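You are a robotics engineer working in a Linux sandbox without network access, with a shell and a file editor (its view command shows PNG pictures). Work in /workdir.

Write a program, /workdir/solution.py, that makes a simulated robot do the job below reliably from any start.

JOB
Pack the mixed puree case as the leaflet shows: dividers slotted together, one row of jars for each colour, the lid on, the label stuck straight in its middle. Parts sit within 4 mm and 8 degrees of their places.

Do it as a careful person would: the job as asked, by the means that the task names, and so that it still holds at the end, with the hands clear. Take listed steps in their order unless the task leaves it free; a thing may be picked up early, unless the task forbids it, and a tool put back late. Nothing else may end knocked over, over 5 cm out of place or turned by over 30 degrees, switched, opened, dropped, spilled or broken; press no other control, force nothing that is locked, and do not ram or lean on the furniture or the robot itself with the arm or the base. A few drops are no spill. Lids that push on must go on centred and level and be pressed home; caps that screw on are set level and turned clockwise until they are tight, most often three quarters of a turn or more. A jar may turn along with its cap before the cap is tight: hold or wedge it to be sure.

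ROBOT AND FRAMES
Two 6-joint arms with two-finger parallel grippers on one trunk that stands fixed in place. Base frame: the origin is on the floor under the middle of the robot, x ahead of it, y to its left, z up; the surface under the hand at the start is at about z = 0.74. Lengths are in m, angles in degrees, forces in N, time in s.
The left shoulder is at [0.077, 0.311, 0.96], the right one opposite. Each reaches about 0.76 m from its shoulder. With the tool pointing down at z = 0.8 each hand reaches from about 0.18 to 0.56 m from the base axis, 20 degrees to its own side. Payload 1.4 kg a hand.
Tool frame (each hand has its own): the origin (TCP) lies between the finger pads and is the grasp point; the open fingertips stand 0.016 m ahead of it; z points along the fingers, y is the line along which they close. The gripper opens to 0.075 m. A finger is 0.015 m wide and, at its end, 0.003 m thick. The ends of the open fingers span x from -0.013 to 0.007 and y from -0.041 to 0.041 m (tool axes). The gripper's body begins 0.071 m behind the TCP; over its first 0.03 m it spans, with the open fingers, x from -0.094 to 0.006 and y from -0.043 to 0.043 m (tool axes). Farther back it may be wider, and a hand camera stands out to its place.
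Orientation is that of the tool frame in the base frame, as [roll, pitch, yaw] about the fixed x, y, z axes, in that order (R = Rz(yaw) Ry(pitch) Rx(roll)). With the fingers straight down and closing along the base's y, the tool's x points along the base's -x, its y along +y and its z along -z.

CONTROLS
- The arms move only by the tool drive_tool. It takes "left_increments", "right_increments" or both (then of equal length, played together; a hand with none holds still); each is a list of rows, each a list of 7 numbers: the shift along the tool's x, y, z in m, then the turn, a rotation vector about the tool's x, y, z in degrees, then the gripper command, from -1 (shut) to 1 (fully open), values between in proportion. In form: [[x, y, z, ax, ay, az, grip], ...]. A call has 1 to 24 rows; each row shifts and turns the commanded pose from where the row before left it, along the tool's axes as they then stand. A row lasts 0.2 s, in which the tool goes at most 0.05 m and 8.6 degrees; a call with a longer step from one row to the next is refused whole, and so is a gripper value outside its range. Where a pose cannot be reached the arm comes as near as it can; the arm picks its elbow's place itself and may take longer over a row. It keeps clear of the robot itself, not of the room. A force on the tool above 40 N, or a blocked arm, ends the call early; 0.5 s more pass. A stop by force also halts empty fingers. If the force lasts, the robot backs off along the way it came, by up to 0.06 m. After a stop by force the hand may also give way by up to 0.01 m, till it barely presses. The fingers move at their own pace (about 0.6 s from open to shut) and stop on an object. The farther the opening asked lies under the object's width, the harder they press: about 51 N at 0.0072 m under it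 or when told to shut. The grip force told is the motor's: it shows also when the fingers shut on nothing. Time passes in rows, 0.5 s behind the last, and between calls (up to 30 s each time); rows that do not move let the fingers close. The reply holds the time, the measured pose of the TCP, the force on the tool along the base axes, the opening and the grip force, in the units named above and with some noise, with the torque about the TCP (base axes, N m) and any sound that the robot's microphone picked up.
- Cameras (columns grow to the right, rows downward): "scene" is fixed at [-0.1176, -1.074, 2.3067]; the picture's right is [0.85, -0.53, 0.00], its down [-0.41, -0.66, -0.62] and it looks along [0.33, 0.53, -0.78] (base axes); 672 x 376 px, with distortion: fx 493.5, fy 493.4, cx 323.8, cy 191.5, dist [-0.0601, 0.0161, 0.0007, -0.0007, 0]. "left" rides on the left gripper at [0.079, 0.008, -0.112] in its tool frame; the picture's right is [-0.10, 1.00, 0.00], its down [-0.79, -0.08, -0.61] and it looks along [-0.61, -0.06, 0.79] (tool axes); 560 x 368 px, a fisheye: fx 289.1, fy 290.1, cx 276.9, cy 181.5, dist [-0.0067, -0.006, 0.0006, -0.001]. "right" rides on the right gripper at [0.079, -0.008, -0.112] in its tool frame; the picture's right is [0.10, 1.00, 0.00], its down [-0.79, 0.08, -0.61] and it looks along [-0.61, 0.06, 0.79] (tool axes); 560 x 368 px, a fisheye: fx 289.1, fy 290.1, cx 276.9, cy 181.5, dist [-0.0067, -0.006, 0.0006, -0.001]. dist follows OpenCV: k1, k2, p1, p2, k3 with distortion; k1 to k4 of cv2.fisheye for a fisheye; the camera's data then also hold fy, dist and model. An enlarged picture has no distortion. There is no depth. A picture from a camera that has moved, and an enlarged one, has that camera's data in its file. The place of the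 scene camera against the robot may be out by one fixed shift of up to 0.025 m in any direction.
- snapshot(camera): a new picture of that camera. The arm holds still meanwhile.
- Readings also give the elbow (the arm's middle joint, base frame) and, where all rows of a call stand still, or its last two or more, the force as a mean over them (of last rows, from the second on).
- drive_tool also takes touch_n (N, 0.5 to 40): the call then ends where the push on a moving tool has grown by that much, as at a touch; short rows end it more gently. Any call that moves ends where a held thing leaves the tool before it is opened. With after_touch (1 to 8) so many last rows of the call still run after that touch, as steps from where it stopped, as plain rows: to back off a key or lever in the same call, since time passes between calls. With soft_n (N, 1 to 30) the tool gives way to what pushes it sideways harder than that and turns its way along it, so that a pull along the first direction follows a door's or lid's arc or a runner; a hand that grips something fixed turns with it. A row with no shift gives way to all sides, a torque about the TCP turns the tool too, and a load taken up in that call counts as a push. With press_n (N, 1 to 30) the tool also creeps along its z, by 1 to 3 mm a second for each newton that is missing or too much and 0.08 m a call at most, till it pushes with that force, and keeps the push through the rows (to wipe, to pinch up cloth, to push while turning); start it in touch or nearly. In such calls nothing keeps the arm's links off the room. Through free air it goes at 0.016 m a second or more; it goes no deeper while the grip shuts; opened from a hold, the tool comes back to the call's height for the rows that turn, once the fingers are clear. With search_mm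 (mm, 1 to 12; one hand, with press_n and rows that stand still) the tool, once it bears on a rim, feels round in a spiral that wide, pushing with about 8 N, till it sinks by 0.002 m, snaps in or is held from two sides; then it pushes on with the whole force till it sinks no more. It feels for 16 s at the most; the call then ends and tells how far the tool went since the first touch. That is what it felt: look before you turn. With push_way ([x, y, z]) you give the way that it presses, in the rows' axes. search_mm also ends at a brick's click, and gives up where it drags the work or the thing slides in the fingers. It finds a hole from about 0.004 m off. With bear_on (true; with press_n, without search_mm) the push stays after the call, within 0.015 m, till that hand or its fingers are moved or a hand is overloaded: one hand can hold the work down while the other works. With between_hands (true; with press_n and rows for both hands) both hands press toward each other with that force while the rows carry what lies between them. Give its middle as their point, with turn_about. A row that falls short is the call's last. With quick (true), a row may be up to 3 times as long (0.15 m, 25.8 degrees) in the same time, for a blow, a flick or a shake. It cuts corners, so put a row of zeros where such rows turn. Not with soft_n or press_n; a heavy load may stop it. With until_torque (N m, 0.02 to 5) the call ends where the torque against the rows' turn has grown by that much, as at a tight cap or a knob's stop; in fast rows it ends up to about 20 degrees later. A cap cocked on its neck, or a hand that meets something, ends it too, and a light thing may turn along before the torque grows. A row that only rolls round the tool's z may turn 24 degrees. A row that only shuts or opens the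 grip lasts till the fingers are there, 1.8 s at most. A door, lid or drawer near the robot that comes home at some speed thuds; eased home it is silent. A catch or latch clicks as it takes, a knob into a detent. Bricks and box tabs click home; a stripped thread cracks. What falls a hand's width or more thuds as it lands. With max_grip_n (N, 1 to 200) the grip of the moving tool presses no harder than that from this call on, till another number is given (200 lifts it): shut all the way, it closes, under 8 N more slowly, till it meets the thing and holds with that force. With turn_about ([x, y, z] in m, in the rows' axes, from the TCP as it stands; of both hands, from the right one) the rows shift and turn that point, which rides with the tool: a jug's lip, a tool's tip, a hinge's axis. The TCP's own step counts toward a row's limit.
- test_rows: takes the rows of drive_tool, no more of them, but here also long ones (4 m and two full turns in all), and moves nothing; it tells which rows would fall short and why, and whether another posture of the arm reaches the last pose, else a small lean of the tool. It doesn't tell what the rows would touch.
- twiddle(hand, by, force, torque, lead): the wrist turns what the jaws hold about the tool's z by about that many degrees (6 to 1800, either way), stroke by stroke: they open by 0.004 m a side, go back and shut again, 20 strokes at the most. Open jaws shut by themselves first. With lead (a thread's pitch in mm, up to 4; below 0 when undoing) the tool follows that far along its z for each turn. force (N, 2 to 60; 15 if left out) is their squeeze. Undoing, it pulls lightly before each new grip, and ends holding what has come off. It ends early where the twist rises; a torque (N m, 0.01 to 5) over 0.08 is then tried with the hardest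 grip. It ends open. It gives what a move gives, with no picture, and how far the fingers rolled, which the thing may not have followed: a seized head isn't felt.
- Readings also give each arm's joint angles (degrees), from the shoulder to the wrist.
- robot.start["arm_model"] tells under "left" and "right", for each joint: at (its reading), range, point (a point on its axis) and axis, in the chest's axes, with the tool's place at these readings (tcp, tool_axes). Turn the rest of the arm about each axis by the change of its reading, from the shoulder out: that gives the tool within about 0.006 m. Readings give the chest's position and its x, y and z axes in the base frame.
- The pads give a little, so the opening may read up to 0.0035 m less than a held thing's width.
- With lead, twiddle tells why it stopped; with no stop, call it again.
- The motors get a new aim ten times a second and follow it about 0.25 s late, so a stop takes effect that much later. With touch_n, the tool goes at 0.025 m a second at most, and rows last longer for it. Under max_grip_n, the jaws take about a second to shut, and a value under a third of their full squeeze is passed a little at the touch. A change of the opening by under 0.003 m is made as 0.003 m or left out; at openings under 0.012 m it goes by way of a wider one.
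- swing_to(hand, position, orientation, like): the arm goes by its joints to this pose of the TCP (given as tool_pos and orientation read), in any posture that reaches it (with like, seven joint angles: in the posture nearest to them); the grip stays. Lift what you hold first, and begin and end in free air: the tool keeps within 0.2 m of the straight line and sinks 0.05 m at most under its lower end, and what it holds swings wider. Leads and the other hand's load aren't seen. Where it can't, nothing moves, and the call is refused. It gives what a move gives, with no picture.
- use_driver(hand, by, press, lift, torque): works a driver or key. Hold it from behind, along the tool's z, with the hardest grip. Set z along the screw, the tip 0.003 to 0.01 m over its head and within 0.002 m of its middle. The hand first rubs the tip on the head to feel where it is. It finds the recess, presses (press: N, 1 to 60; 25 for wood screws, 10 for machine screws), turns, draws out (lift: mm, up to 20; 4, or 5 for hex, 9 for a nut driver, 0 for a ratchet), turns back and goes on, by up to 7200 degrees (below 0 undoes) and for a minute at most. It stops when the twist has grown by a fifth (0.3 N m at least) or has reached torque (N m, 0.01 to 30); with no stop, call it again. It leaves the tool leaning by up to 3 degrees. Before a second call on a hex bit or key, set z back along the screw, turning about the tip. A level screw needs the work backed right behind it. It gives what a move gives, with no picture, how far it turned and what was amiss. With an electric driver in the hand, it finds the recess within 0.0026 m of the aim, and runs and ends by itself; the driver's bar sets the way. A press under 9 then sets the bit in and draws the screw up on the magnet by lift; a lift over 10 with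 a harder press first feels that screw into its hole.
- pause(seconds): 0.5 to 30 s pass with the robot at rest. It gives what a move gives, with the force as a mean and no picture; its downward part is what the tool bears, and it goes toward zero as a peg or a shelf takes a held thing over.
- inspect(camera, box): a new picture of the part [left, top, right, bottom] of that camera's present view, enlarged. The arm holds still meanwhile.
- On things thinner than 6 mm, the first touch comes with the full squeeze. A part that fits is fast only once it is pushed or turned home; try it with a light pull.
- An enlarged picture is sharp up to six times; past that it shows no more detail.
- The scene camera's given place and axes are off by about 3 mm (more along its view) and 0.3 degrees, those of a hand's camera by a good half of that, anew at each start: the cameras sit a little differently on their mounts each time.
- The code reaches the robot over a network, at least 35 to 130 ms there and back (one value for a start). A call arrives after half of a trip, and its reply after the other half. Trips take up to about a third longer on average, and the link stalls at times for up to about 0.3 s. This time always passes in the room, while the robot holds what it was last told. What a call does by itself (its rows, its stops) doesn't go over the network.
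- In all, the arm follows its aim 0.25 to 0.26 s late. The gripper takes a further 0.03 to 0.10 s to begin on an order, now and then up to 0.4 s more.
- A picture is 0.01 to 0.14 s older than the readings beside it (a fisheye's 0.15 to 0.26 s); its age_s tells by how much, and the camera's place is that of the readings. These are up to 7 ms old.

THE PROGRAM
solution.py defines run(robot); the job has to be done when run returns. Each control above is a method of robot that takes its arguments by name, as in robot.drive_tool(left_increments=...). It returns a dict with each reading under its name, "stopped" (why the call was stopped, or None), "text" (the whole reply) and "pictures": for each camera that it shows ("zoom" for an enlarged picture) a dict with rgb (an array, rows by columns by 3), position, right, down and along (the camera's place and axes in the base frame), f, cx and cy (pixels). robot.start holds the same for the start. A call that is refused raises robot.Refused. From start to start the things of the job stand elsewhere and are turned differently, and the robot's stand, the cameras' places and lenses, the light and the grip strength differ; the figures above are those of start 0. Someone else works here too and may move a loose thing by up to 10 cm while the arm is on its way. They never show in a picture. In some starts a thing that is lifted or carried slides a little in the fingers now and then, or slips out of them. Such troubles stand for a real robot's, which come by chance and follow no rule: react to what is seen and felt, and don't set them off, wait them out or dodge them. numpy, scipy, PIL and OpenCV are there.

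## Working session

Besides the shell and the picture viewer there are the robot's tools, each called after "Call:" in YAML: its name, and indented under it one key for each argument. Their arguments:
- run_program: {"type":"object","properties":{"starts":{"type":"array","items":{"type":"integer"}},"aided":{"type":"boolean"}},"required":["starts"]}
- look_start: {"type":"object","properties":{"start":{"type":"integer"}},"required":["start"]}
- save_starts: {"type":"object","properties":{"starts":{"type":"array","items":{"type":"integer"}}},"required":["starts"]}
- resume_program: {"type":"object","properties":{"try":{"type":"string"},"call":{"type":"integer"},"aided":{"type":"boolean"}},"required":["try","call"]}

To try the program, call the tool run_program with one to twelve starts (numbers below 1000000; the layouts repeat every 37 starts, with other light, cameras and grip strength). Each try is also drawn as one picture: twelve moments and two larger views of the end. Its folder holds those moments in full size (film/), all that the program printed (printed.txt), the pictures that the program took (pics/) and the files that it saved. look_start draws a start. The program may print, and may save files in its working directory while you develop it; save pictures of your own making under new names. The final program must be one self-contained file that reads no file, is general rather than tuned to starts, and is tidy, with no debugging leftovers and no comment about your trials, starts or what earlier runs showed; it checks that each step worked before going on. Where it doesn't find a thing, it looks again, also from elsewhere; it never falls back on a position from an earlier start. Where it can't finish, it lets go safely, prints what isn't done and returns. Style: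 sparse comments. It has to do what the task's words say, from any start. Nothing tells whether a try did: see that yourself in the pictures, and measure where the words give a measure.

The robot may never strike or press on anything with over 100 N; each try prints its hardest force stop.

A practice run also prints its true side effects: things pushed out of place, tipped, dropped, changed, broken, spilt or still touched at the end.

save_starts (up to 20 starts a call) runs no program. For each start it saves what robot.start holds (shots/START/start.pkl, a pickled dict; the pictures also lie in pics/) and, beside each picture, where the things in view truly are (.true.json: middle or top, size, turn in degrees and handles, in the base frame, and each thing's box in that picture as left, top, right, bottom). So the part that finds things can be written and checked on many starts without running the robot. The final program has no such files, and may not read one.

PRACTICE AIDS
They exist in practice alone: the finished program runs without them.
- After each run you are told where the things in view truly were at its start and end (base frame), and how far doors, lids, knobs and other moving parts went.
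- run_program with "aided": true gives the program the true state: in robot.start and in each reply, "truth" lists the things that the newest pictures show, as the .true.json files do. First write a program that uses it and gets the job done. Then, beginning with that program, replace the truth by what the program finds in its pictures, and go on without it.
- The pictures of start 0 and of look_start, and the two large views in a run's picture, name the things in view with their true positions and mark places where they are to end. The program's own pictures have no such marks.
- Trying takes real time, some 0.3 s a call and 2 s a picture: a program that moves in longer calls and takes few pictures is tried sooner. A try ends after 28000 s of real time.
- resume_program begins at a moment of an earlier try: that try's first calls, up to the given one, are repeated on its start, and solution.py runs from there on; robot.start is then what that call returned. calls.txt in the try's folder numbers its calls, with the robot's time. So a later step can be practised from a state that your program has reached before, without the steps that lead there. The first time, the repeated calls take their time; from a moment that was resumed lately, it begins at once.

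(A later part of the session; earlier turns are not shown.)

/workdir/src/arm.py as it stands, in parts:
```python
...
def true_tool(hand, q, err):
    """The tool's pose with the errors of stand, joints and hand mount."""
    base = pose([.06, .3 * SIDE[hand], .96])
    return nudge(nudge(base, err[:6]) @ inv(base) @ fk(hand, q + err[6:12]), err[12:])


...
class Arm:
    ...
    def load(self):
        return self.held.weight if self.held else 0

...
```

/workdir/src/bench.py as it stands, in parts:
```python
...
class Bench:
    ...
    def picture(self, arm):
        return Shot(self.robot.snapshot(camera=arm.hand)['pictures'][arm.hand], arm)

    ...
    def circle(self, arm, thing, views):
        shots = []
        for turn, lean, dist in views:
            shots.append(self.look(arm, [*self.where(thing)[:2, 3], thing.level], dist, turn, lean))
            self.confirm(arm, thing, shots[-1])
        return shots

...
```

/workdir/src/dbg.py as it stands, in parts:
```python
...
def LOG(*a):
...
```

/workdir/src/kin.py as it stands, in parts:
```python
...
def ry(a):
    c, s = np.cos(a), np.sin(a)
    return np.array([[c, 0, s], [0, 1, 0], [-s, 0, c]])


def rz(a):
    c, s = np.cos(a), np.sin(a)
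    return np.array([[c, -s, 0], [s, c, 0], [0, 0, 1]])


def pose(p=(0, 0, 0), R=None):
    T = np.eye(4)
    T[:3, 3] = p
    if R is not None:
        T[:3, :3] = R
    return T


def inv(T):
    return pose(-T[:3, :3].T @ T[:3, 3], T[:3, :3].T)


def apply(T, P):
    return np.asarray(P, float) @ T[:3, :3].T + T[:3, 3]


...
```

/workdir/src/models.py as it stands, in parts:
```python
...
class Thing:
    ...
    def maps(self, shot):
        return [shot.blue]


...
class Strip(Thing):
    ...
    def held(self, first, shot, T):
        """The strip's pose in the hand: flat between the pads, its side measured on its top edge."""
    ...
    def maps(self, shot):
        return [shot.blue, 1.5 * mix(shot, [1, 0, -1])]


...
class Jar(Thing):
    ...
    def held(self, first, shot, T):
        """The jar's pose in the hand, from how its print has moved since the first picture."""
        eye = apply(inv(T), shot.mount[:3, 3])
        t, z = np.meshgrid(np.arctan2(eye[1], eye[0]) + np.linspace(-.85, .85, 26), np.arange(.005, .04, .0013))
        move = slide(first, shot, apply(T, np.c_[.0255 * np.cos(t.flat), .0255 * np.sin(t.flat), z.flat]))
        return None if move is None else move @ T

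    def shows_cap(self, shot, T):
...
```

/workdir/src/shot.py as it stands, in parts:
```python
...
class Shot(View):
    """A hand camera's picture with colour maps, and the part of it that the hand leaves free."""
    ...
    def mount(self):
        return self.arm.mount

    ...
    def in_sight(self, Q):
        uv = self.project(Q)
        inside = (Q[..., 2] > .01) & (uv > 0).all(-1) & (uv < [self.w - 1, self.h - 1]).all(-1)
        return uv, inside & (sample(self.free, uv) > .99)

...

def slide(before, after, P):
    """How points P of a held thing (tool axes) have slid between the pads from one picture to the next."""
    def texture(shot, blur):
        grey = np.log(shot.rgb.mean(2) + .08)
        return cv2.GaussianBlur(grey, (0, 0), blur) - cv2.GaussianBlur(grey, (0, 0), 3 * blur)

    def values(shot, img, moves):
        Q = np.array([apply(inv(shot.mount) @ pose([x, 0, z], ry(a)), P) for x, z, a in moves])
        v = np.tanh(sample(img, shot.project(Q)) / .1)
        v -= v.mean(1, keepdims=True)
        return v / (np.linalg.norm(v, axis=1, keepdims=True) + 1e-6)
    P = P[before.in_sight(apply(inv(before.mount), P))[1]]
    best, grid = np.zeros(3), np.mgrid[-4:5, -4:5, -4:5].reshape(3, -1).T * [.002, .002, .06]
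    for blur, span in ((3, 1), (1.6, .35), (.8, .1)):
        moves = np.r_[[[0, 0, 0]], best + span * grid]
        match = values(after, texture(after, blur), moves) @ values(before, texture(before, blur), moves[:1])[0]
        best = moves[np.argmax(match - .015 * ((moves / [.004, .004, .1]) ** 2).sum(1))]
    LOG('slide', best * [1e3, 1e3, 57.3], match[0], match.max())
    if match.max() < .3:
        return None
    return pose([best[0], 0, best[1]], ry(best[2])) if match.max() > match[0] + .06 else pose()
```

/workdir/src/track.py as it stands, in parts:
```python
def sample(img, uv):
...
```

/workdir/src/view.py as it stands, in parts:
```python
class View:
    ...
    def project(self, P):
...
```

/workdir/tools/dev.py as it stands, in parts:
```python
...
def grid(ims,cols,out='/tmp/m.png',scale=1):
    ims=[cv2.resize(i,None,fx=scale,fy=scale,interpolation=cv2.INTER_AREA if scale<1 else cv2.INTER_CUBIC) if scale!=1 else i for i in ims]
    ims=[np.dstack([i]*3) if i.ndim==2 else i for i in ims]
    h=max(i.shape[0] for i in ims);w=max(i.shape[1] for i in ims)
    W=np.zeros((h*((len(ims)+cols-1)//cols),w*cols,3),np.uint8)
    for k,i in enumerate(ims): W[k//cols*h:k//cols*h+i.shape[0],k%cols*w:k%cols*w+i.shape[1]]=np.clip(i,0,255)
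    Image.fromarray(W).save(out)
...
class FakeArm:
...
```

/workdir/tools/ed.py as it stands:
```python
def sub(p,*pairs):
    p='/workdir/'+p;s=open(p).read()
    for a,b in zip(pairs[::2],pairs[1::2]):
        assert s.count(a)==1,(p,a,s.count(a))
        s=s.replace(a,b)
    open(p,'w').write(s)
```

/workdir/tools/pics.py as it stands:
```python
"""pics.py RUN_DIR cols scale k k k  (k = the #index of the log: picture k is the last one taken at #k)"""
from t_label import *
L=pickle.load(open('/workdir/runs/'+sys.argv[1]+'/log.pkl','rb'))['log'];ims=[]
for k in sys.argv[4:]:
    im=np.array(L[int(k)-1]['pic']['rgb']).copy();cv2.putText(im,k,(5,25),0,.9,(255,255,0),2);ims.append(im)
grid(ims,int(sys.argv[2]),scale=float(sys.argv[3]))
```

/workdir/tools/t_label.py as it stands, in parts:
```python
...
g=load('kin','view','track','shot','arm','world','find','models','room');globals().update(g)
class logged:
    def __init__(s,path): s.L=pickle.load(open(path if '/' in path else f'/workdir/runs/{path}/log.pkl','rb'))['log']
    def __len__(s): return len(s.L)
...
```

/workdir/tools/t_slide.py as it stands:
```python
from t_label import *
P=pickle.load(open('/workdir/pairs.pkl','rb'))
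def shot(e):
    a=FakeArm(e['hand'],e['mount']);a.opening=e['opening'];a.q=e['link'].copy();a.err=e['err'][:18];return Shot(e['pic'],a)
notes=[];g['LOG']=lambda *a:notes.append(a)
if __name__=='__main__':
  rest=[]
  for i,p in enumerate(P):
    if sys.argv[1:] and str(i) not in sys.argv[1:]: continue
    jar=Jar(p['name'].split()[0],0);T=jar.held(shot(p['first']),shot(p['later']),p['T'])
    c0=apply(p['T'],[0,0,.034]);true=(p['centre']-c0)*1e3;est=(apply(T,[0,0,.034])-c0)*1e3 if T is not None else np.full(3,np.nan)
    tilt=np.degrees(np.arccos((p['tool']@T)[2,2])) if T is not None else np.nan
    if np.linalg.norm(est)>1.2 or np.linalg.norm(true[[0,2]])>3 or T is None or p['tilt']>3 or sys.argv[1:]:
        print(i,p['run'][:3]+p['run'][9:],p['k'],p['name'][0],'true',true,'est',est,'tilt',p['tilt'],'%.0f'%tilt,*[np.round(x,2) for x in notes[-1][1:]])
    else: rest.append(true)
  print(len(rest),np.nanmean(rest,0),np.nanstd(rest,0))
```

```bash
cd /workdir/tools; awk -F'[#/ ]' '$2>=88 && $2<=93' ../runs/043_start12/log.txt | grep -v "sink" | cut -c1-130;  awk -F'[#/ ]' '$2==92' ../runs/043_start12/log.txt | grep sink | cut -d' ' -f3- | tr -s ' ' | tr '\n' ' '; timeout 100 python3 pics.py 043_start12 2 0.9 90 91 92 93
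```

```text
#88/582 check right case n122/122 odd0.9 d[ 0.3 -0.3  0.7] [-0.1 -0.1  0.1]
#88/582 cap green jar 3 n25/48 odd0.8 d[-1.4  0.8  0.2] [-0. -0.  0.] 1 1
#88/582 state 12
#88/582 direct green jar 2 left 32 (0.589 -0.0674 0) (1.05 -0.804 0) [-28.5  -0. ]
#89/586 check left green jar 2 n66/90 odd1.9 d[ 5.8 -0.6  0.4] [-0.  -0.1 -4.8]
#90/589 check left green jar 2 n49/85 odd0.6 d[ 1.4  0.3 -0.2] [ 0.   0.  -0.1]
#90/590 on cap [ 0.9 -0.1  1.6]
#90/591 width 0.0443
#92/595 slide [0. 0. 0.] 0.9698 0.9698
#92/595 check left case n66/80 odd0.8 d[ 1.8 -1.3 -0.3] [ 0.  -0.1  0.1]
#92/612 note caught green jar 2 0.04515 [0. 0.]
#93/648 check left case n90/90 odd0.8 d[-0.3  1.9  0.4] [ 0.  0. -0.]
#93/648 cap green jar 2 n30/48 odd1.2 d[ 2.3  0.3 -0.6] [-0.  0.  0.] 1 1
#93/648 state 13
#93/648 direct orange jar 2 right 16 (0.0944 0.374 0) (0.733 0.426 0) [-28.5  57. ]
71.5 [-1.2 -2.2 2.5] 67.6 [-0.7 -2.2 3.9] 67.3 [-1.8 -0.6 0.3] 67.4 [-1.9 -0.4 -0.1] 65.1 [ 0.2 -0.8 2.2] 65.1 [-0.8 0.4 -1.9] 61.3 [ 0.1 1.2 -0.3] 59.5 [ 0.6 0.8 -1.9] 52.6 [0.8 0.5 1. ] 52.1 [ 0.5 0.7 -2.5] 49.9 [-0.9 1.3 -3.7] 46.9 [-1.4 1.3 -3. ] 46.5 [-2.2 1.7 -5.6] 45.6 [-2.1 1.6 -5.1] 45.2 [-2. 1.4 -5.6] 46.2 [-2.5 2.8 0.3] 46.2 [-2.5 2.8 -0. ] 45.5 [-2.7 3.2 -3.2] 43.1 [-2.7 3.2 -3.7] 38.7 [-2.9 2.8 -1.6] 39.0 [-3.1 3. -1.9] 39.0 [-2.9 3.3 -1.9] 36.1 [-2.6 2.8 -3. ] 36.1 [-2.7 3. -2.9] 36.1 [-2.7 3. -2.9] 34.5 [-2.1 3.3 -4.4] 31.8 [-2.4 3.2 -3.3] 29.3 [-2.5 3.2 -3.5] 26.3 [-2.3 3. -3. ] 21.8 [-2. 2.6 1.5] 22.8 [-2.6 2.9 -0.9] 18.2 [-2.5 2.8 -0.3] 18.5 [-2.5 2.6 -0.7] 18.6 [-2.5 2.6 -0.7] 17.8 [-1.9 2.6 -4. ] 10.2 [-2.2 3. 1.6] 8.5 [-2.4 2.2 1.7] 8.6 [-2.4 2.1 -0.1] 6.3 [-2.5 2.3 -1.8] 5.6 [-2.2 1.9 -1.1] 5.6 [-2.2 1.9 -1.1] 2.8 [-2.3 2. -2.3] 1.7 [-2.1 1.8 -1.2] 1.7 [-2.2 1.7 -1.2] 0.3 [-1.7 2.9 -2.3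] 
```

View /tmp/m.png

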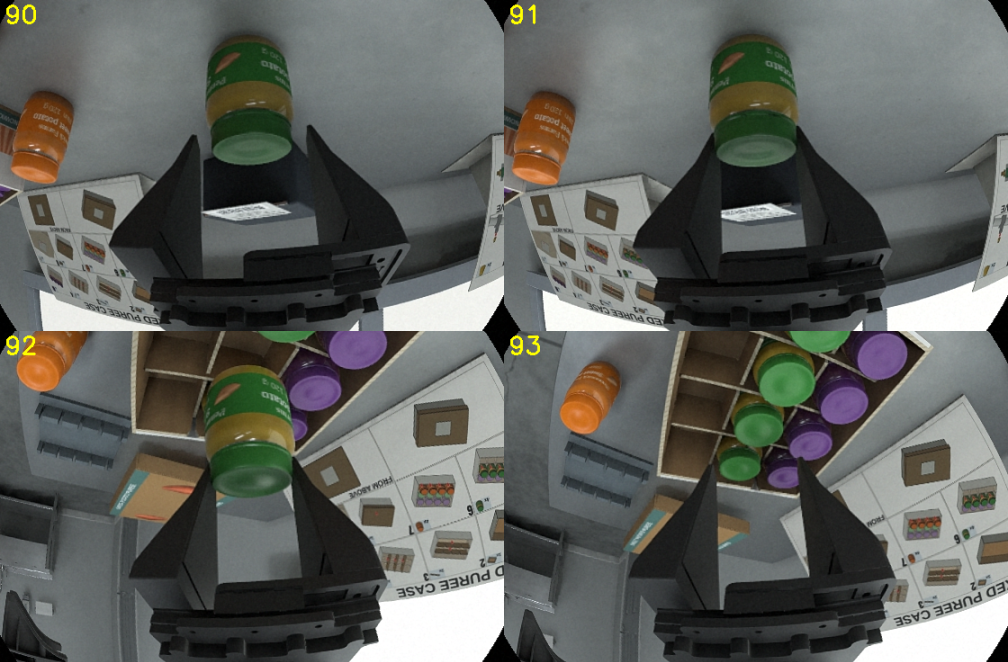

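```bash
cd /workdir/tools; cat > /tmp/t3.py <<'E'
import sys; sys.path.insert(0,'/workdir/tools')
from t_slide import *
ims=[]
for i in (132,135,79,62):
    p=P[i]
    for key in ('first','later'):
        s=shot(p[key]);T=inv(s.mount)@p['T']
        im=cv2.resize(np.ascontiguousarray(s.raw[20:210,205:350]),None,fx=2.4,fy=2.4,interpolation=cv2.INTER_CUBIC)
        for z,r in ((.068,.0213),(.055,.022),(.004,.0255)):
            for u in s.project(apply(T,r*Jar.ROUND+[0,0,z]))[::2]: cv2.circle(im,tuple(np.rint((u-[205,20]+.5)*2.4-.5).astype(int)),1,(255,0,0),-1)
        ims.append(im)
grid(ims,4,scale=.85)
E
timeout 100 python3 /tmp/t3.py
```

```text
(no output)
```

View /tmp/m.png

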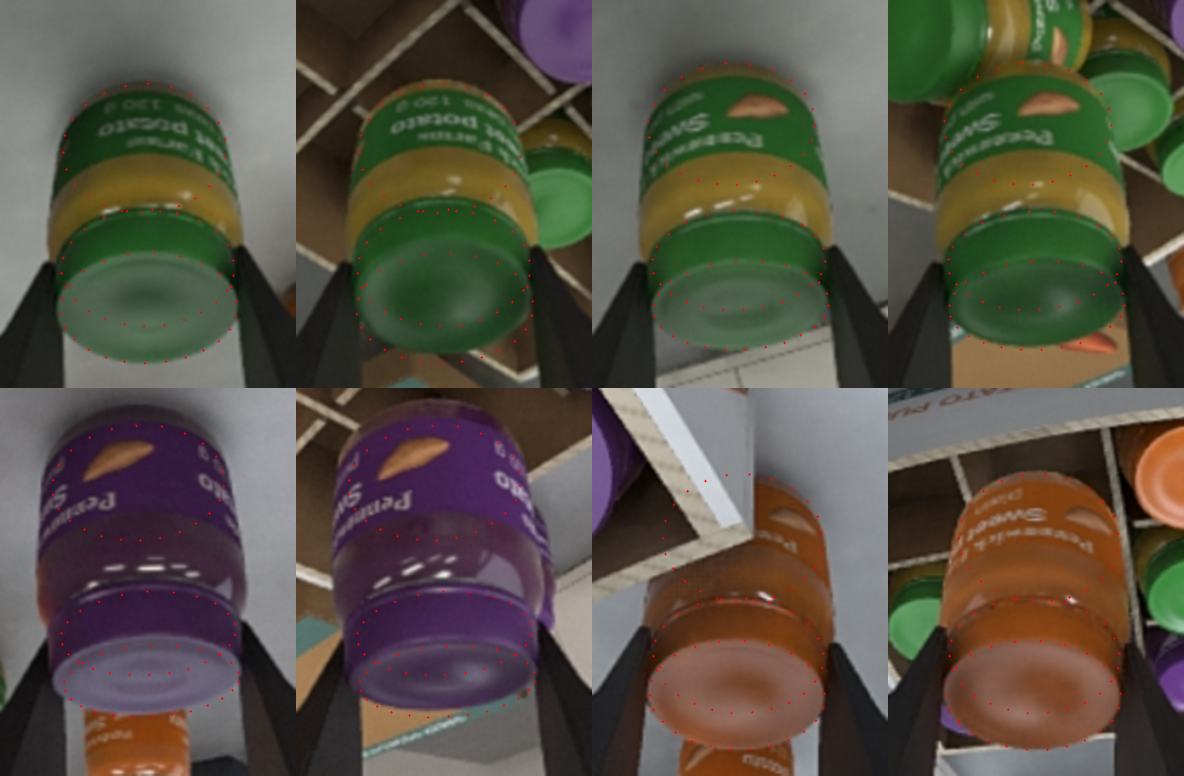

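```bash
cd /workdir/tools; cat > e1.py <<'E'
from ed import sub
import re
s=open('/workdir/src/shot.py').read()
s=s[:s.index('def slide(')]+'''def slide(before, after, T, P, maps):
    """How a held thing at T (tool axes) has slid between the pads, from its points P in two pictures."""
    def values(shot, blur, moves):
        uv = shot.project(np.array([apply(inv(shot.mount) @ move(*m) @ T, P) for m in moves]))
        v = np.hstack([sample(cv2.GaussianBlur(m, (0, 0), blur) - cv2.GaussianBlur(m, (0, 0), 3 * blur), uv) for m in maps(shot)])
        v = np.tanh(v / .08)
        return v / (np.linalg.norm(v, axis=1, keepdims=True) + 1e-6)

    def move(down, across, turn):
        return pose([-.004, 0, .008], ry(turn)) @ pose([.004, 0, -.008] - down * T[:3, 2] + across * np.cross([0, 1, 0], T[:3, 2]))
    P = P[before.in_sight(apply(inv(before.mount) @ T, P))[1]]
    best, grid = np.array([.002, 0, 0]), np.mgrid[-6:7, -2:3, -8:9].reshape(3, -1).T * [.001, .001, .035]
    for blur, span in ((1.3, 1), (.8, .2)):
        moves = np.r_[[[0, 0, 0]], best + span * grid]
        match = values(after, blur, moves) @ values(before, blur, moves[:1])[0]
        best = moves[np.argmax(match - .012 * np.hypot(1, np.linalg.norm(moves / [.003, .001, .04], axis=1)))]
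    LOG('slide', best * [1e3, 1e3, 57.3], match[0], match.max())
    if match.max() < .25:
        return None
    return move(*best) @ T if match.max() > match[0] + .04 else T
'''
open('/workdir/src/shot.py','w').write(s)
sub('src/models.py','''        """The jar's pose in the hand, from how its print has moved since the first picture."""
        eye = apply(inv(T), shot.mount[:3, 3])
        t, z = np.meshgrid(np.arctan2(eye[1], eye[0]) + np.linspace(-.85, .85, 26), np.arange(.005, .04, .0013))
        move = slide(first, shot, apply(T, np.c_[.0255 * np.cos(t.flat), .0255 * np.sin(t.flat), z.flat]))
        return None if move is None else move @ T
''','''        """The jar's pose in the hand, from how its print and cap have moved since the first picture."""
        eye = apply(inv(T), shot.mount[:3, 3])
        z = np.arange(.005, .068, .0013)
        line = [*zip(np.interp(z, *np.transpose(self.PROFILE[-2:0:-1])), z), *[(r, .068) for r in np.arange(-.024, -.017, .0013)]]
        turns = np.arctan2(eye[1], eye[0]) + np.linspace(-.8, .8, 18)
        return slide(first, shot, T, np.array([rz(t) @ [r, 0, z] for t in turns for r, z in line]), self.maps)
''')
E
python3 e1.py; cat > t_slide.py <<'E'
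from t_label import *
P=pickle.load(open('/workdir/pairs.pkl','rb'))
def shot(e):
    a=FakeArm(e['hand'],e['mount']);a.opening=e['opening'];a.q=e['link'].copy();a.err=e['err'][:18];return Shot(e['pic'],a)
notes=[];g['LOG']=lambda *a:notes.append(a)
def est(p): return Jar(p['name'].split()[0],0).held(shot(p['first']),shot(p['later']),p['T'])
if __name__=='__main__':
  rest=[]
  for i,p in enumerate(P):
    if sys.argv[1:] and str(i) not in sys.argv[1:]: continue
    T=est(p)
    d=(T-p['T'])[:3,3]*1e3 if T is not None else np.full(3,np.nan)
    tilt=np.degrees(np.arccos((p['tool']@T)[2,2])) if T is not None else np.nan
    if np.linalg.norm(d)>.1 or T is None or p['tilt']>3 or sys.argv[1:] or notes[-1][3]<.55:
        print(i,p['run'][:3]+p['run'][9:],p['k'],p['name'][0],'foot',(p['tool'][:3,:3]@d).round(1),'tilt',p['tilt'],'%.0f'%tilt,*[np.round(x,2) for x in notes[-1][1:]])
    else: rest.append([*notes[-1][1],notes[-1][3]])
  print(len(rest),np.nanmean(rest,0),np.nanstd(rest,0))
E
time OMP_NUM_THREADS=1 timeout 550 python3 t_slide.py | tr -s ' '
```

```text
7 04012 91 g foot [ 0.3 -0.3 -1.8] tilt 0 2 [1.8 2.4 1.6] 0.73 0.77
10 04012 106 o foot [ 1. -0.2 -2. ] tilt 1 1 [2. 2. 0.8] 0.64 0.73
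16 0403 76 p foot [-0. -0. 1.] tilt 1 1 [-1. -1.4 -1.2] 0.7 0.77
38 0409 97 o foot [ 0.2 -0.2 -1.4] tilt 1 3 [1.4 2.2 1.6] 0.6 0.69
46 0430 77 g foot [-0.3 1.1 2.6] tilt 0 1 [-2.6 -2.4 -1.2] 0.74 0.79
50 0430 97 o foot [ 0.8 -0.3 -4. ] tilt 0 1 [4. 1.8 0.8] 0.2 0.62
56 0431 67 p foot [-1.2 -1. -0.5] tilt 0 3 [0.6 0.4 1.6] 0.74 0.78
57 0431 73 g foot [-1. -0.5 2.6] tilt 0 1 [-2.6 -2. -0.8] 0.8 0.87
62 0431 98 o foot [ 1.5 4.2 -4.6] tilt 0 3 [ 4.8 1.6 -2.41] 0.21 0.26
75 04312 107 o foot [ 1.3 -0.3 -1.8] tilt 0 1 [1.8 1.8 0.4] 0.62 0.7
79 0432 60 p foot [-1.5 1.6 0.5] tilt 0 2 [-0.4 -0.4 1.6] 0.61 0.7
87 0432 118 o foot [ 1. -0.4 -2.2] tilt 0 0 [2.2 1.6 0.4] 0.73 0.79
119 0436 87 p foot [-0.3 0.2 1. ] tilt 0 0 [-1. -1.2 -0.8] 0.69 0.73
132 0437 77 g foot [ 1.4 -1. -2.8] tilt 2 2 [ 2.8 -0.6 -2.01] 0.13 0.73
133 0437 80 g foot [ 3.4 -2.4 -8.4] tilt 5 5 [ 8.6 -0.6 -3.61] -0.15 0.7
135 0437 103 g foot [ 0.2 -0.2 -1. ] tilt 3 3 [1. 0.2 0. ] 0.65 0.82
136 0437 106 g foot [-13.9 13.2 1.5] tilt 17 17 [ 1. 2.2 18.45] 0.05 0.61
137 0437 109 g foot [-15. 18.7 3.2] tilt 15 11 [-2.6 -2.4 19.25] -0.04 0.49
138 0437 116 g foot [nan nan nan] tilt 79 nan [ 5.6 -0.8 -3.61] -0.06 0.13
120 [ 0.085 0.04 -0.13 0.818] [0.455 0.408 0.359 0.069]
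real	0m35.146s
user	0m34.119s
sys	0m2.219s
```

```bash
cd /workdir/tools; sed -i 's/for i in (132,135,79,62):/for i in map(int,sys.argv[1:]):/' /tmp/t3.py; timeout 100 python3 /tmp/t3.py 50 46 57 38; python3 - <<'E'
from t_slide import *
for i in (50,46,57,38,10,75,87): p=P[i];print(i,p['tool'][:3,:3]@(p['centre']-apply(p['T'],[0,0,.034]))*1e3)
E
```

```text
50 [-0.009 -0.652 -2.366]
46 [-0.474 -0.468  0.1  ]
57 [-2.457 -2.085  0.253]
38 [ 0.941 -2.866 -2.597]
10 [-0.143 -0.633 -0.156]
75 [ 0.759 -0.432 -0.482]
87 [ 1.21  -0.218 -1.672]
```

View /tmp/m.png

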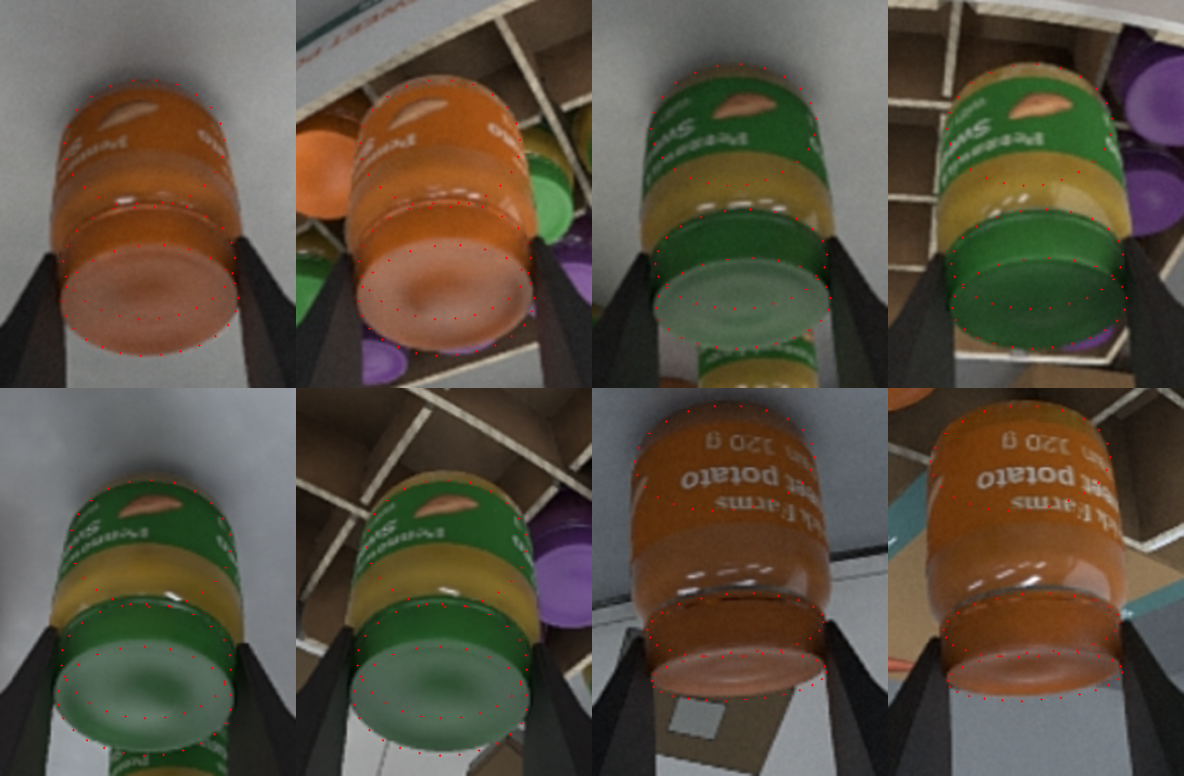

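```bash
cd /workdir/tools; cat > e1.py <<'E'
from ed import sub
sub('src/shot.py', "np.mgrid[-6:7, -2:3, -8:9].reshape(3, -1).T * [.001, .001, .035]", "np.mgrid[-5:8, -1:2, -10:11].reshape(3, -1).T * [.001, .0006, .03]",
 "match - .012 * np.hypot(1, np.linalg.norm(moves / [.003, .001, .04], axis=1))", "match - .015 * np.hypot(1, np.linalg.norm(moves / [.003, .0005, .04], axis=1))", "match.max() < .25", "match.max() < .35")
E
python3 e1.py; OMP_NUM_THREADS=1 timeout 550 python3 t_slide.py | tr -s ' '; for r in "043_start2 57" "043_start0 29" "043_start2 47"; do set -- $r; echo; echo $r; awk -F'[#/ ]' -v k=$2 '$2==k' ../runs/$1/log.txt | grep -E "sink|caught|slide|check" | cut -d' ' -f3- | tr -s ' ' | sed 's/\[ /[/' | tr '\n' ' ' | cut -c1-1500; done
```

```text
10 04012 106 o foot [ 0.7 -0.2 -1. ] tilt 1 1 [1. 0.72 0. ] 0.64 0.68
50 0430 97 o foot [ 0.7 -0.3 -3. ] tilt 0 0 [3. 0.72 0. ] 0.2 0.59
62 0431 98 o foot [nan nan nan] tilt 0 nan [ 3.8 0.72 -2.75] 0.21 0.24
75 04312 107 o foot [ 0.7 -0.2 -1. ] tilt 0 0 [1. 0.72 0. ] 0.62 0.67
79 0432 60 p foot [-1.4 1.5 0.2] tilt 0 2 [-0.2 -0.12 1.72] 0.61 0.69
132 0437 77 g foot [ 2.1 -1.4 -4.2] tilt 2 2 [ 4.2 0.48 -1.72] 0.13 0.73
133 0437 80 g foot [ 3.7 -2.6 -9.2] tilt 5 5 [ 9.4 -0.12 -3.44] -0.15 0.71
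135 0437 103 g foot [ 0.1 -0.1 -1. ] tilt 3 3 [1. 0.12 0. ] 0.65 0.82
136 0437 106 g foot [-13.7 12.9 2.9] tilt 17 15 [-0.4 -0.12 16.5 ] 0.05 0.55
137 0437 109 g foot [-15. 18.8 2.3] tilt 15 12 [-1.6 -0.72 20.63] -0.04 0.5
138 0437 116 g foot [nan nan nan] tilt 79 nan [ 5.4 0. -1.72] -0.06 0.12
128 [ 0.033 -0.005 -0.118 0.811] [0.24 0.165 0.35 0.073]

043_start2 57
[-0.2 0. 1. ] 0.9185 0.9588 left case n50/68 odd0.7 d[1.6 -0.3 -0.2] [ 0.1 -0.1 -0.1] 67.9 [-0.5 -3.2 6.8] 64.4 [-0.1 -0.7 3.5] 62.4 [-0.5 1.3 1.5] 58.8 [-1.2 0.4 -2.8] 54.5 [-1.2 0.3 -1.7] 50.8 [-0.9 0.5 -1.9] 47.2 [-0.8 0.2 -2.4] 46.5 [-1.5 1.1 -5.3] 46.4 [-2.5 1.9 -5.9] 46.4 [-3. 2.3 -6. ] caught purple jar 1 0.0464 [0. -0.] 48.9 [-1.6 0.8 -0.5] 49.1 [-1.6 0.7 -0.7] 46.8 [-0.8 1.3 -2.4] 46.9 [-1.1 1.3 -2.5] 46.3 [-1.2 0.6 -1.9] 46.6 [-2.3 2.1 -6.2] 45.4 [-2.3 1.9 -4.8] 45.6 [-2.8 2.3 -6.2] 46.0 [-3.3 2.7 -6.3] 44.7 [-3.2 2.7 -4.8] 44.8 [-3.4 2.6 -6.1] 44.8 [-3.4 2.8 -6. ] 44.0 [-3.4 3.3 -5.2] caught purple jar 1 0.04405 [0. 0.] 46.1 [-0.7 -2. -0.1] 46.1 [-0.5 -1.3 -0.1] 43.8 [-0.7 -0.2 -1.9] 43.7 [-1. 0.4 -5.8] 42.9 [-2.5 0.6 -5.2] 42.5 [-2.5 0.6 -5.6] caught purple jar 1 0.04249 [-0. -0.] 46.9 [-1.8 2.6 -0.2] 46.1 [-1.2 2.6 0.6] 45.3 [-1.6 2.7 -2.6] 44.6 [-2.3 2.9 -1.9] 45.9 [-2.3 2.6 -3.2] 43.5 [-2.6 2.8 -3.6] 43.0 [-2.8 2.5 -5.5] 42.6 [-2.7 2.5 -5.6] 42.9 [-3.2 2.9 -6.4] caught purple jar 1 0.04293 [0. -0.] 46.1 [1.2 -0.8 1.2] 43.4 [1.5 -1. -0. ] 43.5 [1.9 -1. -0.1] 44.7 [0.8 -1.4 -1.3] 43.7 [0.4 -1. -4.3] 43.7 [0.6 0.4 -6. ] 43.2 [-0.1 -0.1 -5.5] caught purple jar 1 0.04321 [-0. 0.] trouble the purple jar 1 is caught on its way 

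043_start0 29
57.3 [-1.1 0.2 0.3] 53.5 [0.3 -0.1 0.1] 48.3 [0.8 0.4 1.3] 46.0 [-0.1 -0.1 -0.4] 42.8 [-0.5 -0.1 -1.2] 36.4 [0.2 0.1 1.2] 32.6 [0.4 -0.1 1. ] 31.6 [0.3 -0.2 -2. ] 24.4 [1.2 0. 1.2] 19.3 [1.2 0.6 2.4] 18.3 [0.5 0.3 -0.7] 15.9 [0.4 0.3 -2.3] 11.8 [-0.2 -0.1 -1.9] 8.5 [-0.7 -0.3 -2.7] 7.3 [-0.9 -0.9 -4.8] 6.4 [-1.6 -1.3 -5.1] 5.7 [-2.4 -1.7 -5.3] 5.3 [-2.5 -1.7 -5.6] caught long strip 2 0.005316 0 6.0 [-1.9 -1.2 0.1] 6.0 [-1.9 -1.2 0. ] 6.2 [-2.2 -1.6 -4.2] 5.9 [-2.1 -1.6 -5.7] 4.6 [-1.7 -1.4 -4.7] 4.7 [-1.9 -1.3 -6.1] 4.4 [-2. -1.4 -5.7] 3.8 [-2.2 -1.4 -5.4] caught long strip 2 0.003838 0.0025 4.7 [2.2 -0.6 0.9] 4.7 [2. -0.2 0.1] 2.6 [2. 0.5 -1.8] 3.8 [0.3 -0.7 -3. ] 3.5 [0.6 -0.7 -5.5] 3.3 [0.6 -0.7 -5.3] caught long strip 2 0.003301 -0.0025 3.7 [-4.6 -1.1 0.5] 4.2 [-4.3 -1.7 -0.5] 4.0 [-3.9 -2. -4.3] 3.6 [-3.7 -2. -5.6] 3.6 [-3.6 -2. -5.6] caught long strip 2 0.003596 0.005 4.1 [6.1 0.3 0.2] 3.6 [4.2 -0.2 0.5] 3.2 [4.2 -0.2 -3.1] 3.0 [4.2 -0.1 -5. ] 2.7 [4.2 -0.1 -4.7] 

043_start2 47
68.1 [-2. -2.6 -6. ] 68.1 [-2. -2.7 -6. ] 52.1 [3.1 3. 10. ] 47.0 [2.8 2.8 5.1] 44.5 [2.5 2.6 2.6] 39.4 [1.7 2.5 3.6] 34.6 [1.3 2.5 4.8] 31.8 [0.8 2. 2.8] 28.0 [0.9 1.8 2.6] 25.1 [-0.2 0.1 2.9] 24.5 [0.1 0.3 -0.5] 22.7 [0.2 0.4 -2.7] 22.7 [0.1 0.3 -6. ] 22.2 [0.4 0.4 -5.5] 22.2 [0.4 0.4 -6. ] caught short strip 3 0.02216 0 24.4 [-0.4 -1. 0.2] 23.5 [0.1 -1. -2.9] 23.9 [-1.7 -2.4 -6.4] 23.1 [-1.7 -2.1 -5.3] caught short strip 3 0.02315 0.0025 17.4 [0.5 -0.1 4.5] 14.1 [1.3 0.8 3.3] 7.3 [0.4 0.3 6.1] 6.3 [-0.4 0.5 1. ] 1.2 [1.4 0.9 2.2] 0.9 [1.5 0.9 0.2] 
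```

```bash
cd /workdir/tools; awk -F'[#/ ]' '$2>=123 && $2<=124 || $2>=138 && $2<=139' ../runs/043_start6/log.txt | grep -E "direct|orange jar 4" | cut -c1-130 | tail -8; for r in "043_start6 53 54" "043_start5 59 60"; do set -- $r; awk -F'[#/ ]' -v a=$2 -v b=$3 '$2>=a-1 && $2<=b' ../runs/$1/log.txt | grep -E "direct|detour|jar|note" | cut -c1-130 | tail -4; done; cat > pics.py <<'E'
"""pics.py cols scale RUN k k [RUN k ...]  (k = the #index of the log)"""
from t_label import *
ims=[]
for k in sys.argv[3:]:
    if 'start' in k: L=pickle.load(open('/workdir/runs/'+k+'/log.pkl','rb'))['log'];continue
    im=np.array(L[int(k)-1]['pic']['rgb']).copy();cv2.putText(im,k,(5,25),0,.9,(255,255,0),2);ims.append(im)
grid(ims,int(sys.argv[1]),scale=float(sys.argv[2]))
E
timeout 100 python3 pics.py 2 .9 043_start6 124 54 043_start5 60 043_start1 133
```

```text
#138/900 check left orange jar 4 n68/93 odd0.8 d[ 8.8 -0.5  0.3] [-0.  -0.   0.1]
#138/900 check right orange jar 4 n48/93 odd0.3 d[ 0.  -0.7  0.1] [-0. -0. -0.]
#138/900 check left orange jar 4 n56/94 odd0.5 d[0.5 0.2 0.5] [-0. -0. -0.]
#138/900 check right orange jar 4 n50/94 odd0.4 d[0.6 0.1 0.5] [ 0. -0. -0.]
#138/900 check left orange jar 4 n56/92 odd0.9 d[-1.5  0.2 -1.1] [ 0.1  0.1 -0. ]
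#138/900 direct orange jar 4 right 40 (1.08 0.475 0) (4.02 -0.481 0.009) [-85.5  57. ]
#139/903 check right orange jar 4 n40/83 odd0.5 d[ 0.2 -1.5  0.3] [ 0. -0.  0.]
#139/903 note trouble the orange jar 4 is not where it was
#52/296 direct purple jar 2 right 24 (0.342 1.03 0) (1.1 0.462 0) [-28.5 -57. ]
#53/299 check right purple jar 2 n70/91 odd0.5 d[-0.5 -0.   0.4] [ 0.1 -0.   0. ]
#54/302 note trouble the purple jar 2 is not between the fingers
#58/374 cap purple jar 1 n48/48 odd1.1 d[ 1.9 -0.2  0.7] [-0.  0.  0.] 1 1
#58/374 direct purple jar 4 left 32 (0.618 -0.151 0) (3.39 -0.882 0.009) [ 85.5 -57. ]
#59/377 check left purple jar 4 n75/87 odd0.9 d[ 2.  -0.6  0.5] [ 0.  -0.1 -0. ]
#60/380 note trouble the purple jar 4 is not between the fingers
```

View /tmp/m.png

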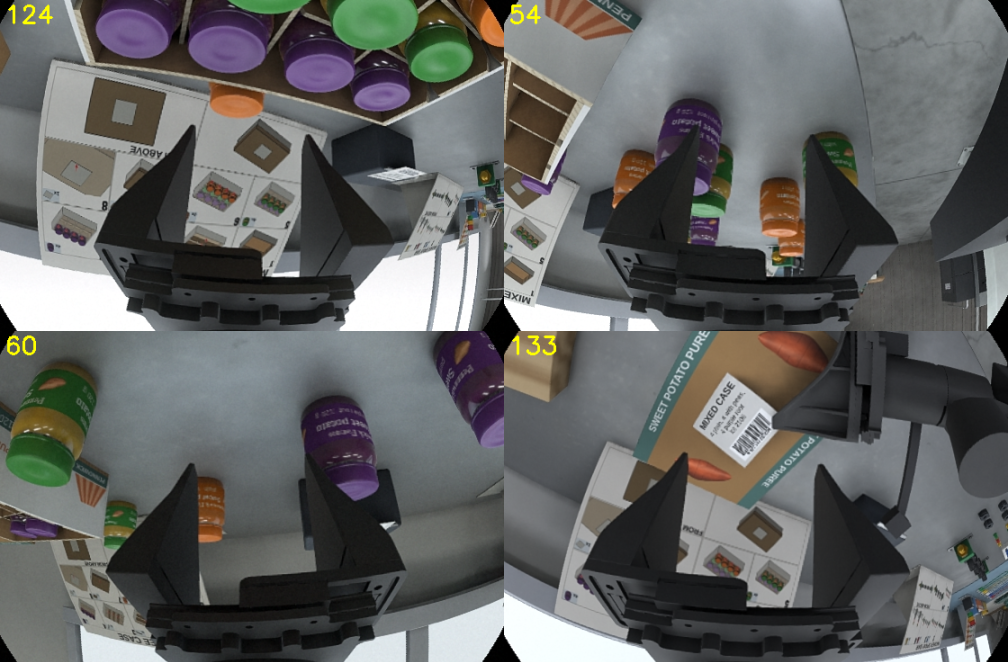

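```bash
cd /workdir/tools; awk -F'[#/ ]' '$2>=126 && $2<=135' ../runs/043_start1/log.txt | grep -v peel | cut -c1-130; cat t_lay.py
```

```text
#126/856 check left label n88/92 odd0.8 d[-4.2  0.3  0.3] [ 0.  -0.   0.4]
#127/858 check left label n88/92 odd2.0 d[ 0.9 -1.6 -1.1] [-0.  -0.  -0.1]
#127/858 note label plan (0.5264 0.2812 0.8159|[  0.    0.  -87.2]) 1 [40. 90.]
#128/862 check left label n83/83 odd1.0 d[ 1.5 -0.9 -0.6] [0. 0. 0.]
#130/874 state 19
#131/878 check right lid n109/143 odd0.9 d[ 0.7 -0.4 -1.4] [-0.  0. -0.]
#131/878 watch label n84/92 odd1.8 d[ 2.5 -0.7 -6.6] [-7.7 -1.4 -0.1]
#132/881 check right lid n111/143 odd0.2 d[ 0.2 -0.  -0.2] [-0.  0.  0.]
#132/881 watch label n79/92 odd0.7 d[ 0.6  0.1 -0.7] [-0.8 -0.1 -0.2]
#133/887 check right lid n116/144 odd0.4 d[ 0.7 -0.5 -0.2] [-0.  0. -0.]
#133/887 laid None
#134/895 check right lid n141/141 odd1.3 d[ 0.4 -0.6  0.8] [-0.  -0.1 -0.2]
#135/896 check right lid n141/141 odd0.7 d[ 0.2 -0.3  0.4] [-0.  -0.  -0.1]
#135/896 laid None
from t_label import *
np.set_printoptions(precision=1)
S=logged(sys.argv[1]);ims=[];lid=Lid();lab=Label()
for k in map(int,sys.argv[2:]):
    s=S[k-1];C=s.camera();W=s.e['things']['lid']
    f=fit_thing(s,lid,inv(C)@W,np.diag([.003,.003,.001,.003,.003,.02])**2)
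    if s.hand=='right':
        W2=C@f['T']
        h=fit_thing(s,lab,f['T']@pose([0,0,.005]),np.diag([.003,.005,.005,.15,.1,.05])**2)
        print(k,'lid',f['shift'][:3]*1e3,f['count'],end=' ')
        if h: M=inv(f['T'])@h['T'];print('label',M[:3,3]*1e3,np.degrees(rotvec(M[:3,:3])),h['count'],h['seen'].sum())
        else: print()
        half,res=.06,.0004
        y,x=np.meshgrid(np.arange(half,-half,-res),np.arange(-half,half,res),indexing='ij')
        v,seen=s.at(s.raw.astype(np.float32),apply(W2,np.stack([x,y,0*x],-1)))
        v[((abs(abs(x)-.038)<.0002)&(abs(y)<.038))|((abs(abs(y)-.038)<.0002)&(abs(x)<.038))]=(255,0,255);ims.append(v)
    else: ims.append(s.raw[30:330,130:430])
grid(ims,4)
```

```bash
cd /workdir/tools; timeout 200 python3 t_lay.py 043_start1 129 132 133 134 | cut -c1-130; cp /tmp/m.png /tmp/m1.png; grep "label plan" ../runs/043_start*/log.txt | sed 's/.*start//; s/.log.txt.*label plan//' 
```

```text
132 lid [ 0.2 -0.  -0.2] 111 
133 lid [ 0.7 -0.5 -0.2] 116 label [ 2.  -3.8 11.9] [12.2 -1.1 -1.6] 63 92
134 lid [ 0.4 -0.6  0.8] 141 
0 (0.6826 0.3099 0.8161|[  0.    0.  -92.4]) 1 [ 0. 90.]
1 (0.5264 0.2812 0.8159|[  0.    0.  -87.2]) 1 [40. 90.]
12 (0.6408 0.2447 0.8155|[  0.    0.  -71.5]) -1 [-8. 90.]
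2 (0.7084 0.3261 0.8171|[  0.    0.  -60.2]) -1 [-8. 90.]
2 (0.7064 0.3265 0.8152|[  0.    0.  -60.3]) -1 [-8. 90.]
4 (0.6526 0.3264 0.8159|[  0.    0.  -95.7]) 1 [ 0. 90.]
5 (0.6727 0.3149 0.8158|[  0.    0.  -91.7]) 1 [ 0. 90.]
```

View /tmp/m1.png

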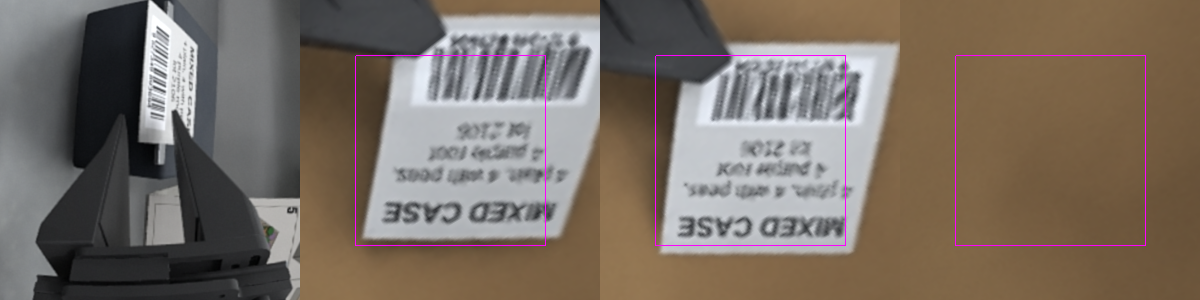

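```bash
cd /workdir/tools; cat > /tmp/t4.py <<'E'
import sys; sys.path.insert(0,'/workdir/tools')
from t_label import *
import re
np.set_printoptions(precision=1,suppress=True)
for run in sys.argv[1:]:
    D_=pickle.load(open(f'/workdir/runs/{run}/log.pkl','rb'));L=D_['log']
    line=[l for l in open(f'/workdir/runs/{run}/log.txt') if ' laid ' in l][0];k=int(re.match(r'#(\d+)',line)[1])
    e=L[k-2];W=e['things']['lid'];H=e['held']['left'][1]
    if W[:3,0]@H[:3,0]<0: W=W@pose(R=rz(np.pi))
    err=[x['err'] for x in L[:k] if x['hand']=='left'][-1]
    out=[]
    for m in [m for m in D_['moves'] if m['k']==k-1 and m['hand']=='left'][-2:]:
        a,b=[apply(inv(W)@true_tool('left',m[q],err),[0,0,.016]) for q in('want','q')]
        out+=[m['n'],a*1e3,(b-a)*1e3]
    cam=inv(W)@true_tool('right',e['link'],e['err'])@e['mount']
    print(run,*out,'cam',(cam[:3,3]*1e3).round(),line.split('d[')[-1][:18].strip())
E
timeout 300 python3 /tmp/t4.py 043_start{4,12,0,2,5,1} 040_start{9,3}
```

```text
043_start4 1 [ 27.2 -21.7  29.9] [1.7 0.6 8.4] 27 [ 25.1 -23.1   6.8] [ 2.7  2.8 11.3] cam [ 314. -151.  272.] -2.   2.5  1.1] [-
043_start12 1 [-29.8 -22.2  29.8] [2.5 0.1 6.3] 29 [-30.5 -23.1   7. ] [2.9 1.1 8.6] cam [ 142. -180.  308.] -1.2  2.2  1. ] [0
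043_start0 3 [ 28.4 -21.2  30.6] [1.4 1.3 8. ] 25 [ 25.9 -23.    7.1] [ 1.3  3.2 11.8] cam [ 196. -120.  303.] -2.4  3.2  1.6] [0
043_start2 1 [-28.7 -19.6  30.5] [1.7 0.8 5.8] 28 [-28.1 -22.9   8.2] [1.6 3.2 6.6] cam [ 135. -185.  302.] 0.6 1.6 0.8] [0.5
043_start5 1 [ 27.4 -21.4  32.2] [2.  0.8 6.3] 26 [ 25.2 -23.1   7. ] [ 3.3  0.3 10.5] cam [ 152. -168.  304.] 1.5 -0.2  0.7] [0
043_start1 1 [ 25.2 -17.5  33. ] [-0.9  1.4  7.7] 25 [ 24.4 -22.2   8.3] [-3.7  6.9 24.2] cam [125.  69. 250.] #133/887 laid None
040_start9 1 [-24.  -17.3  31.2] [-1.3  0.8  7.1] 24 [-24.1 -21.5   5.9] [0.2 2.4 5.9] cam [ 93.  54. 211.] 3.2 2.1 0.8] [-0.3
040_start3 1 [ 30.1 -18.8  32.6] [-2.3  0.6  7.6] 22 [ 30.3 -23.    7. ] [-2.7  0.1 10.4] cam [ 66.  63. 225.] -2.  -0.5  1. ] [0
```

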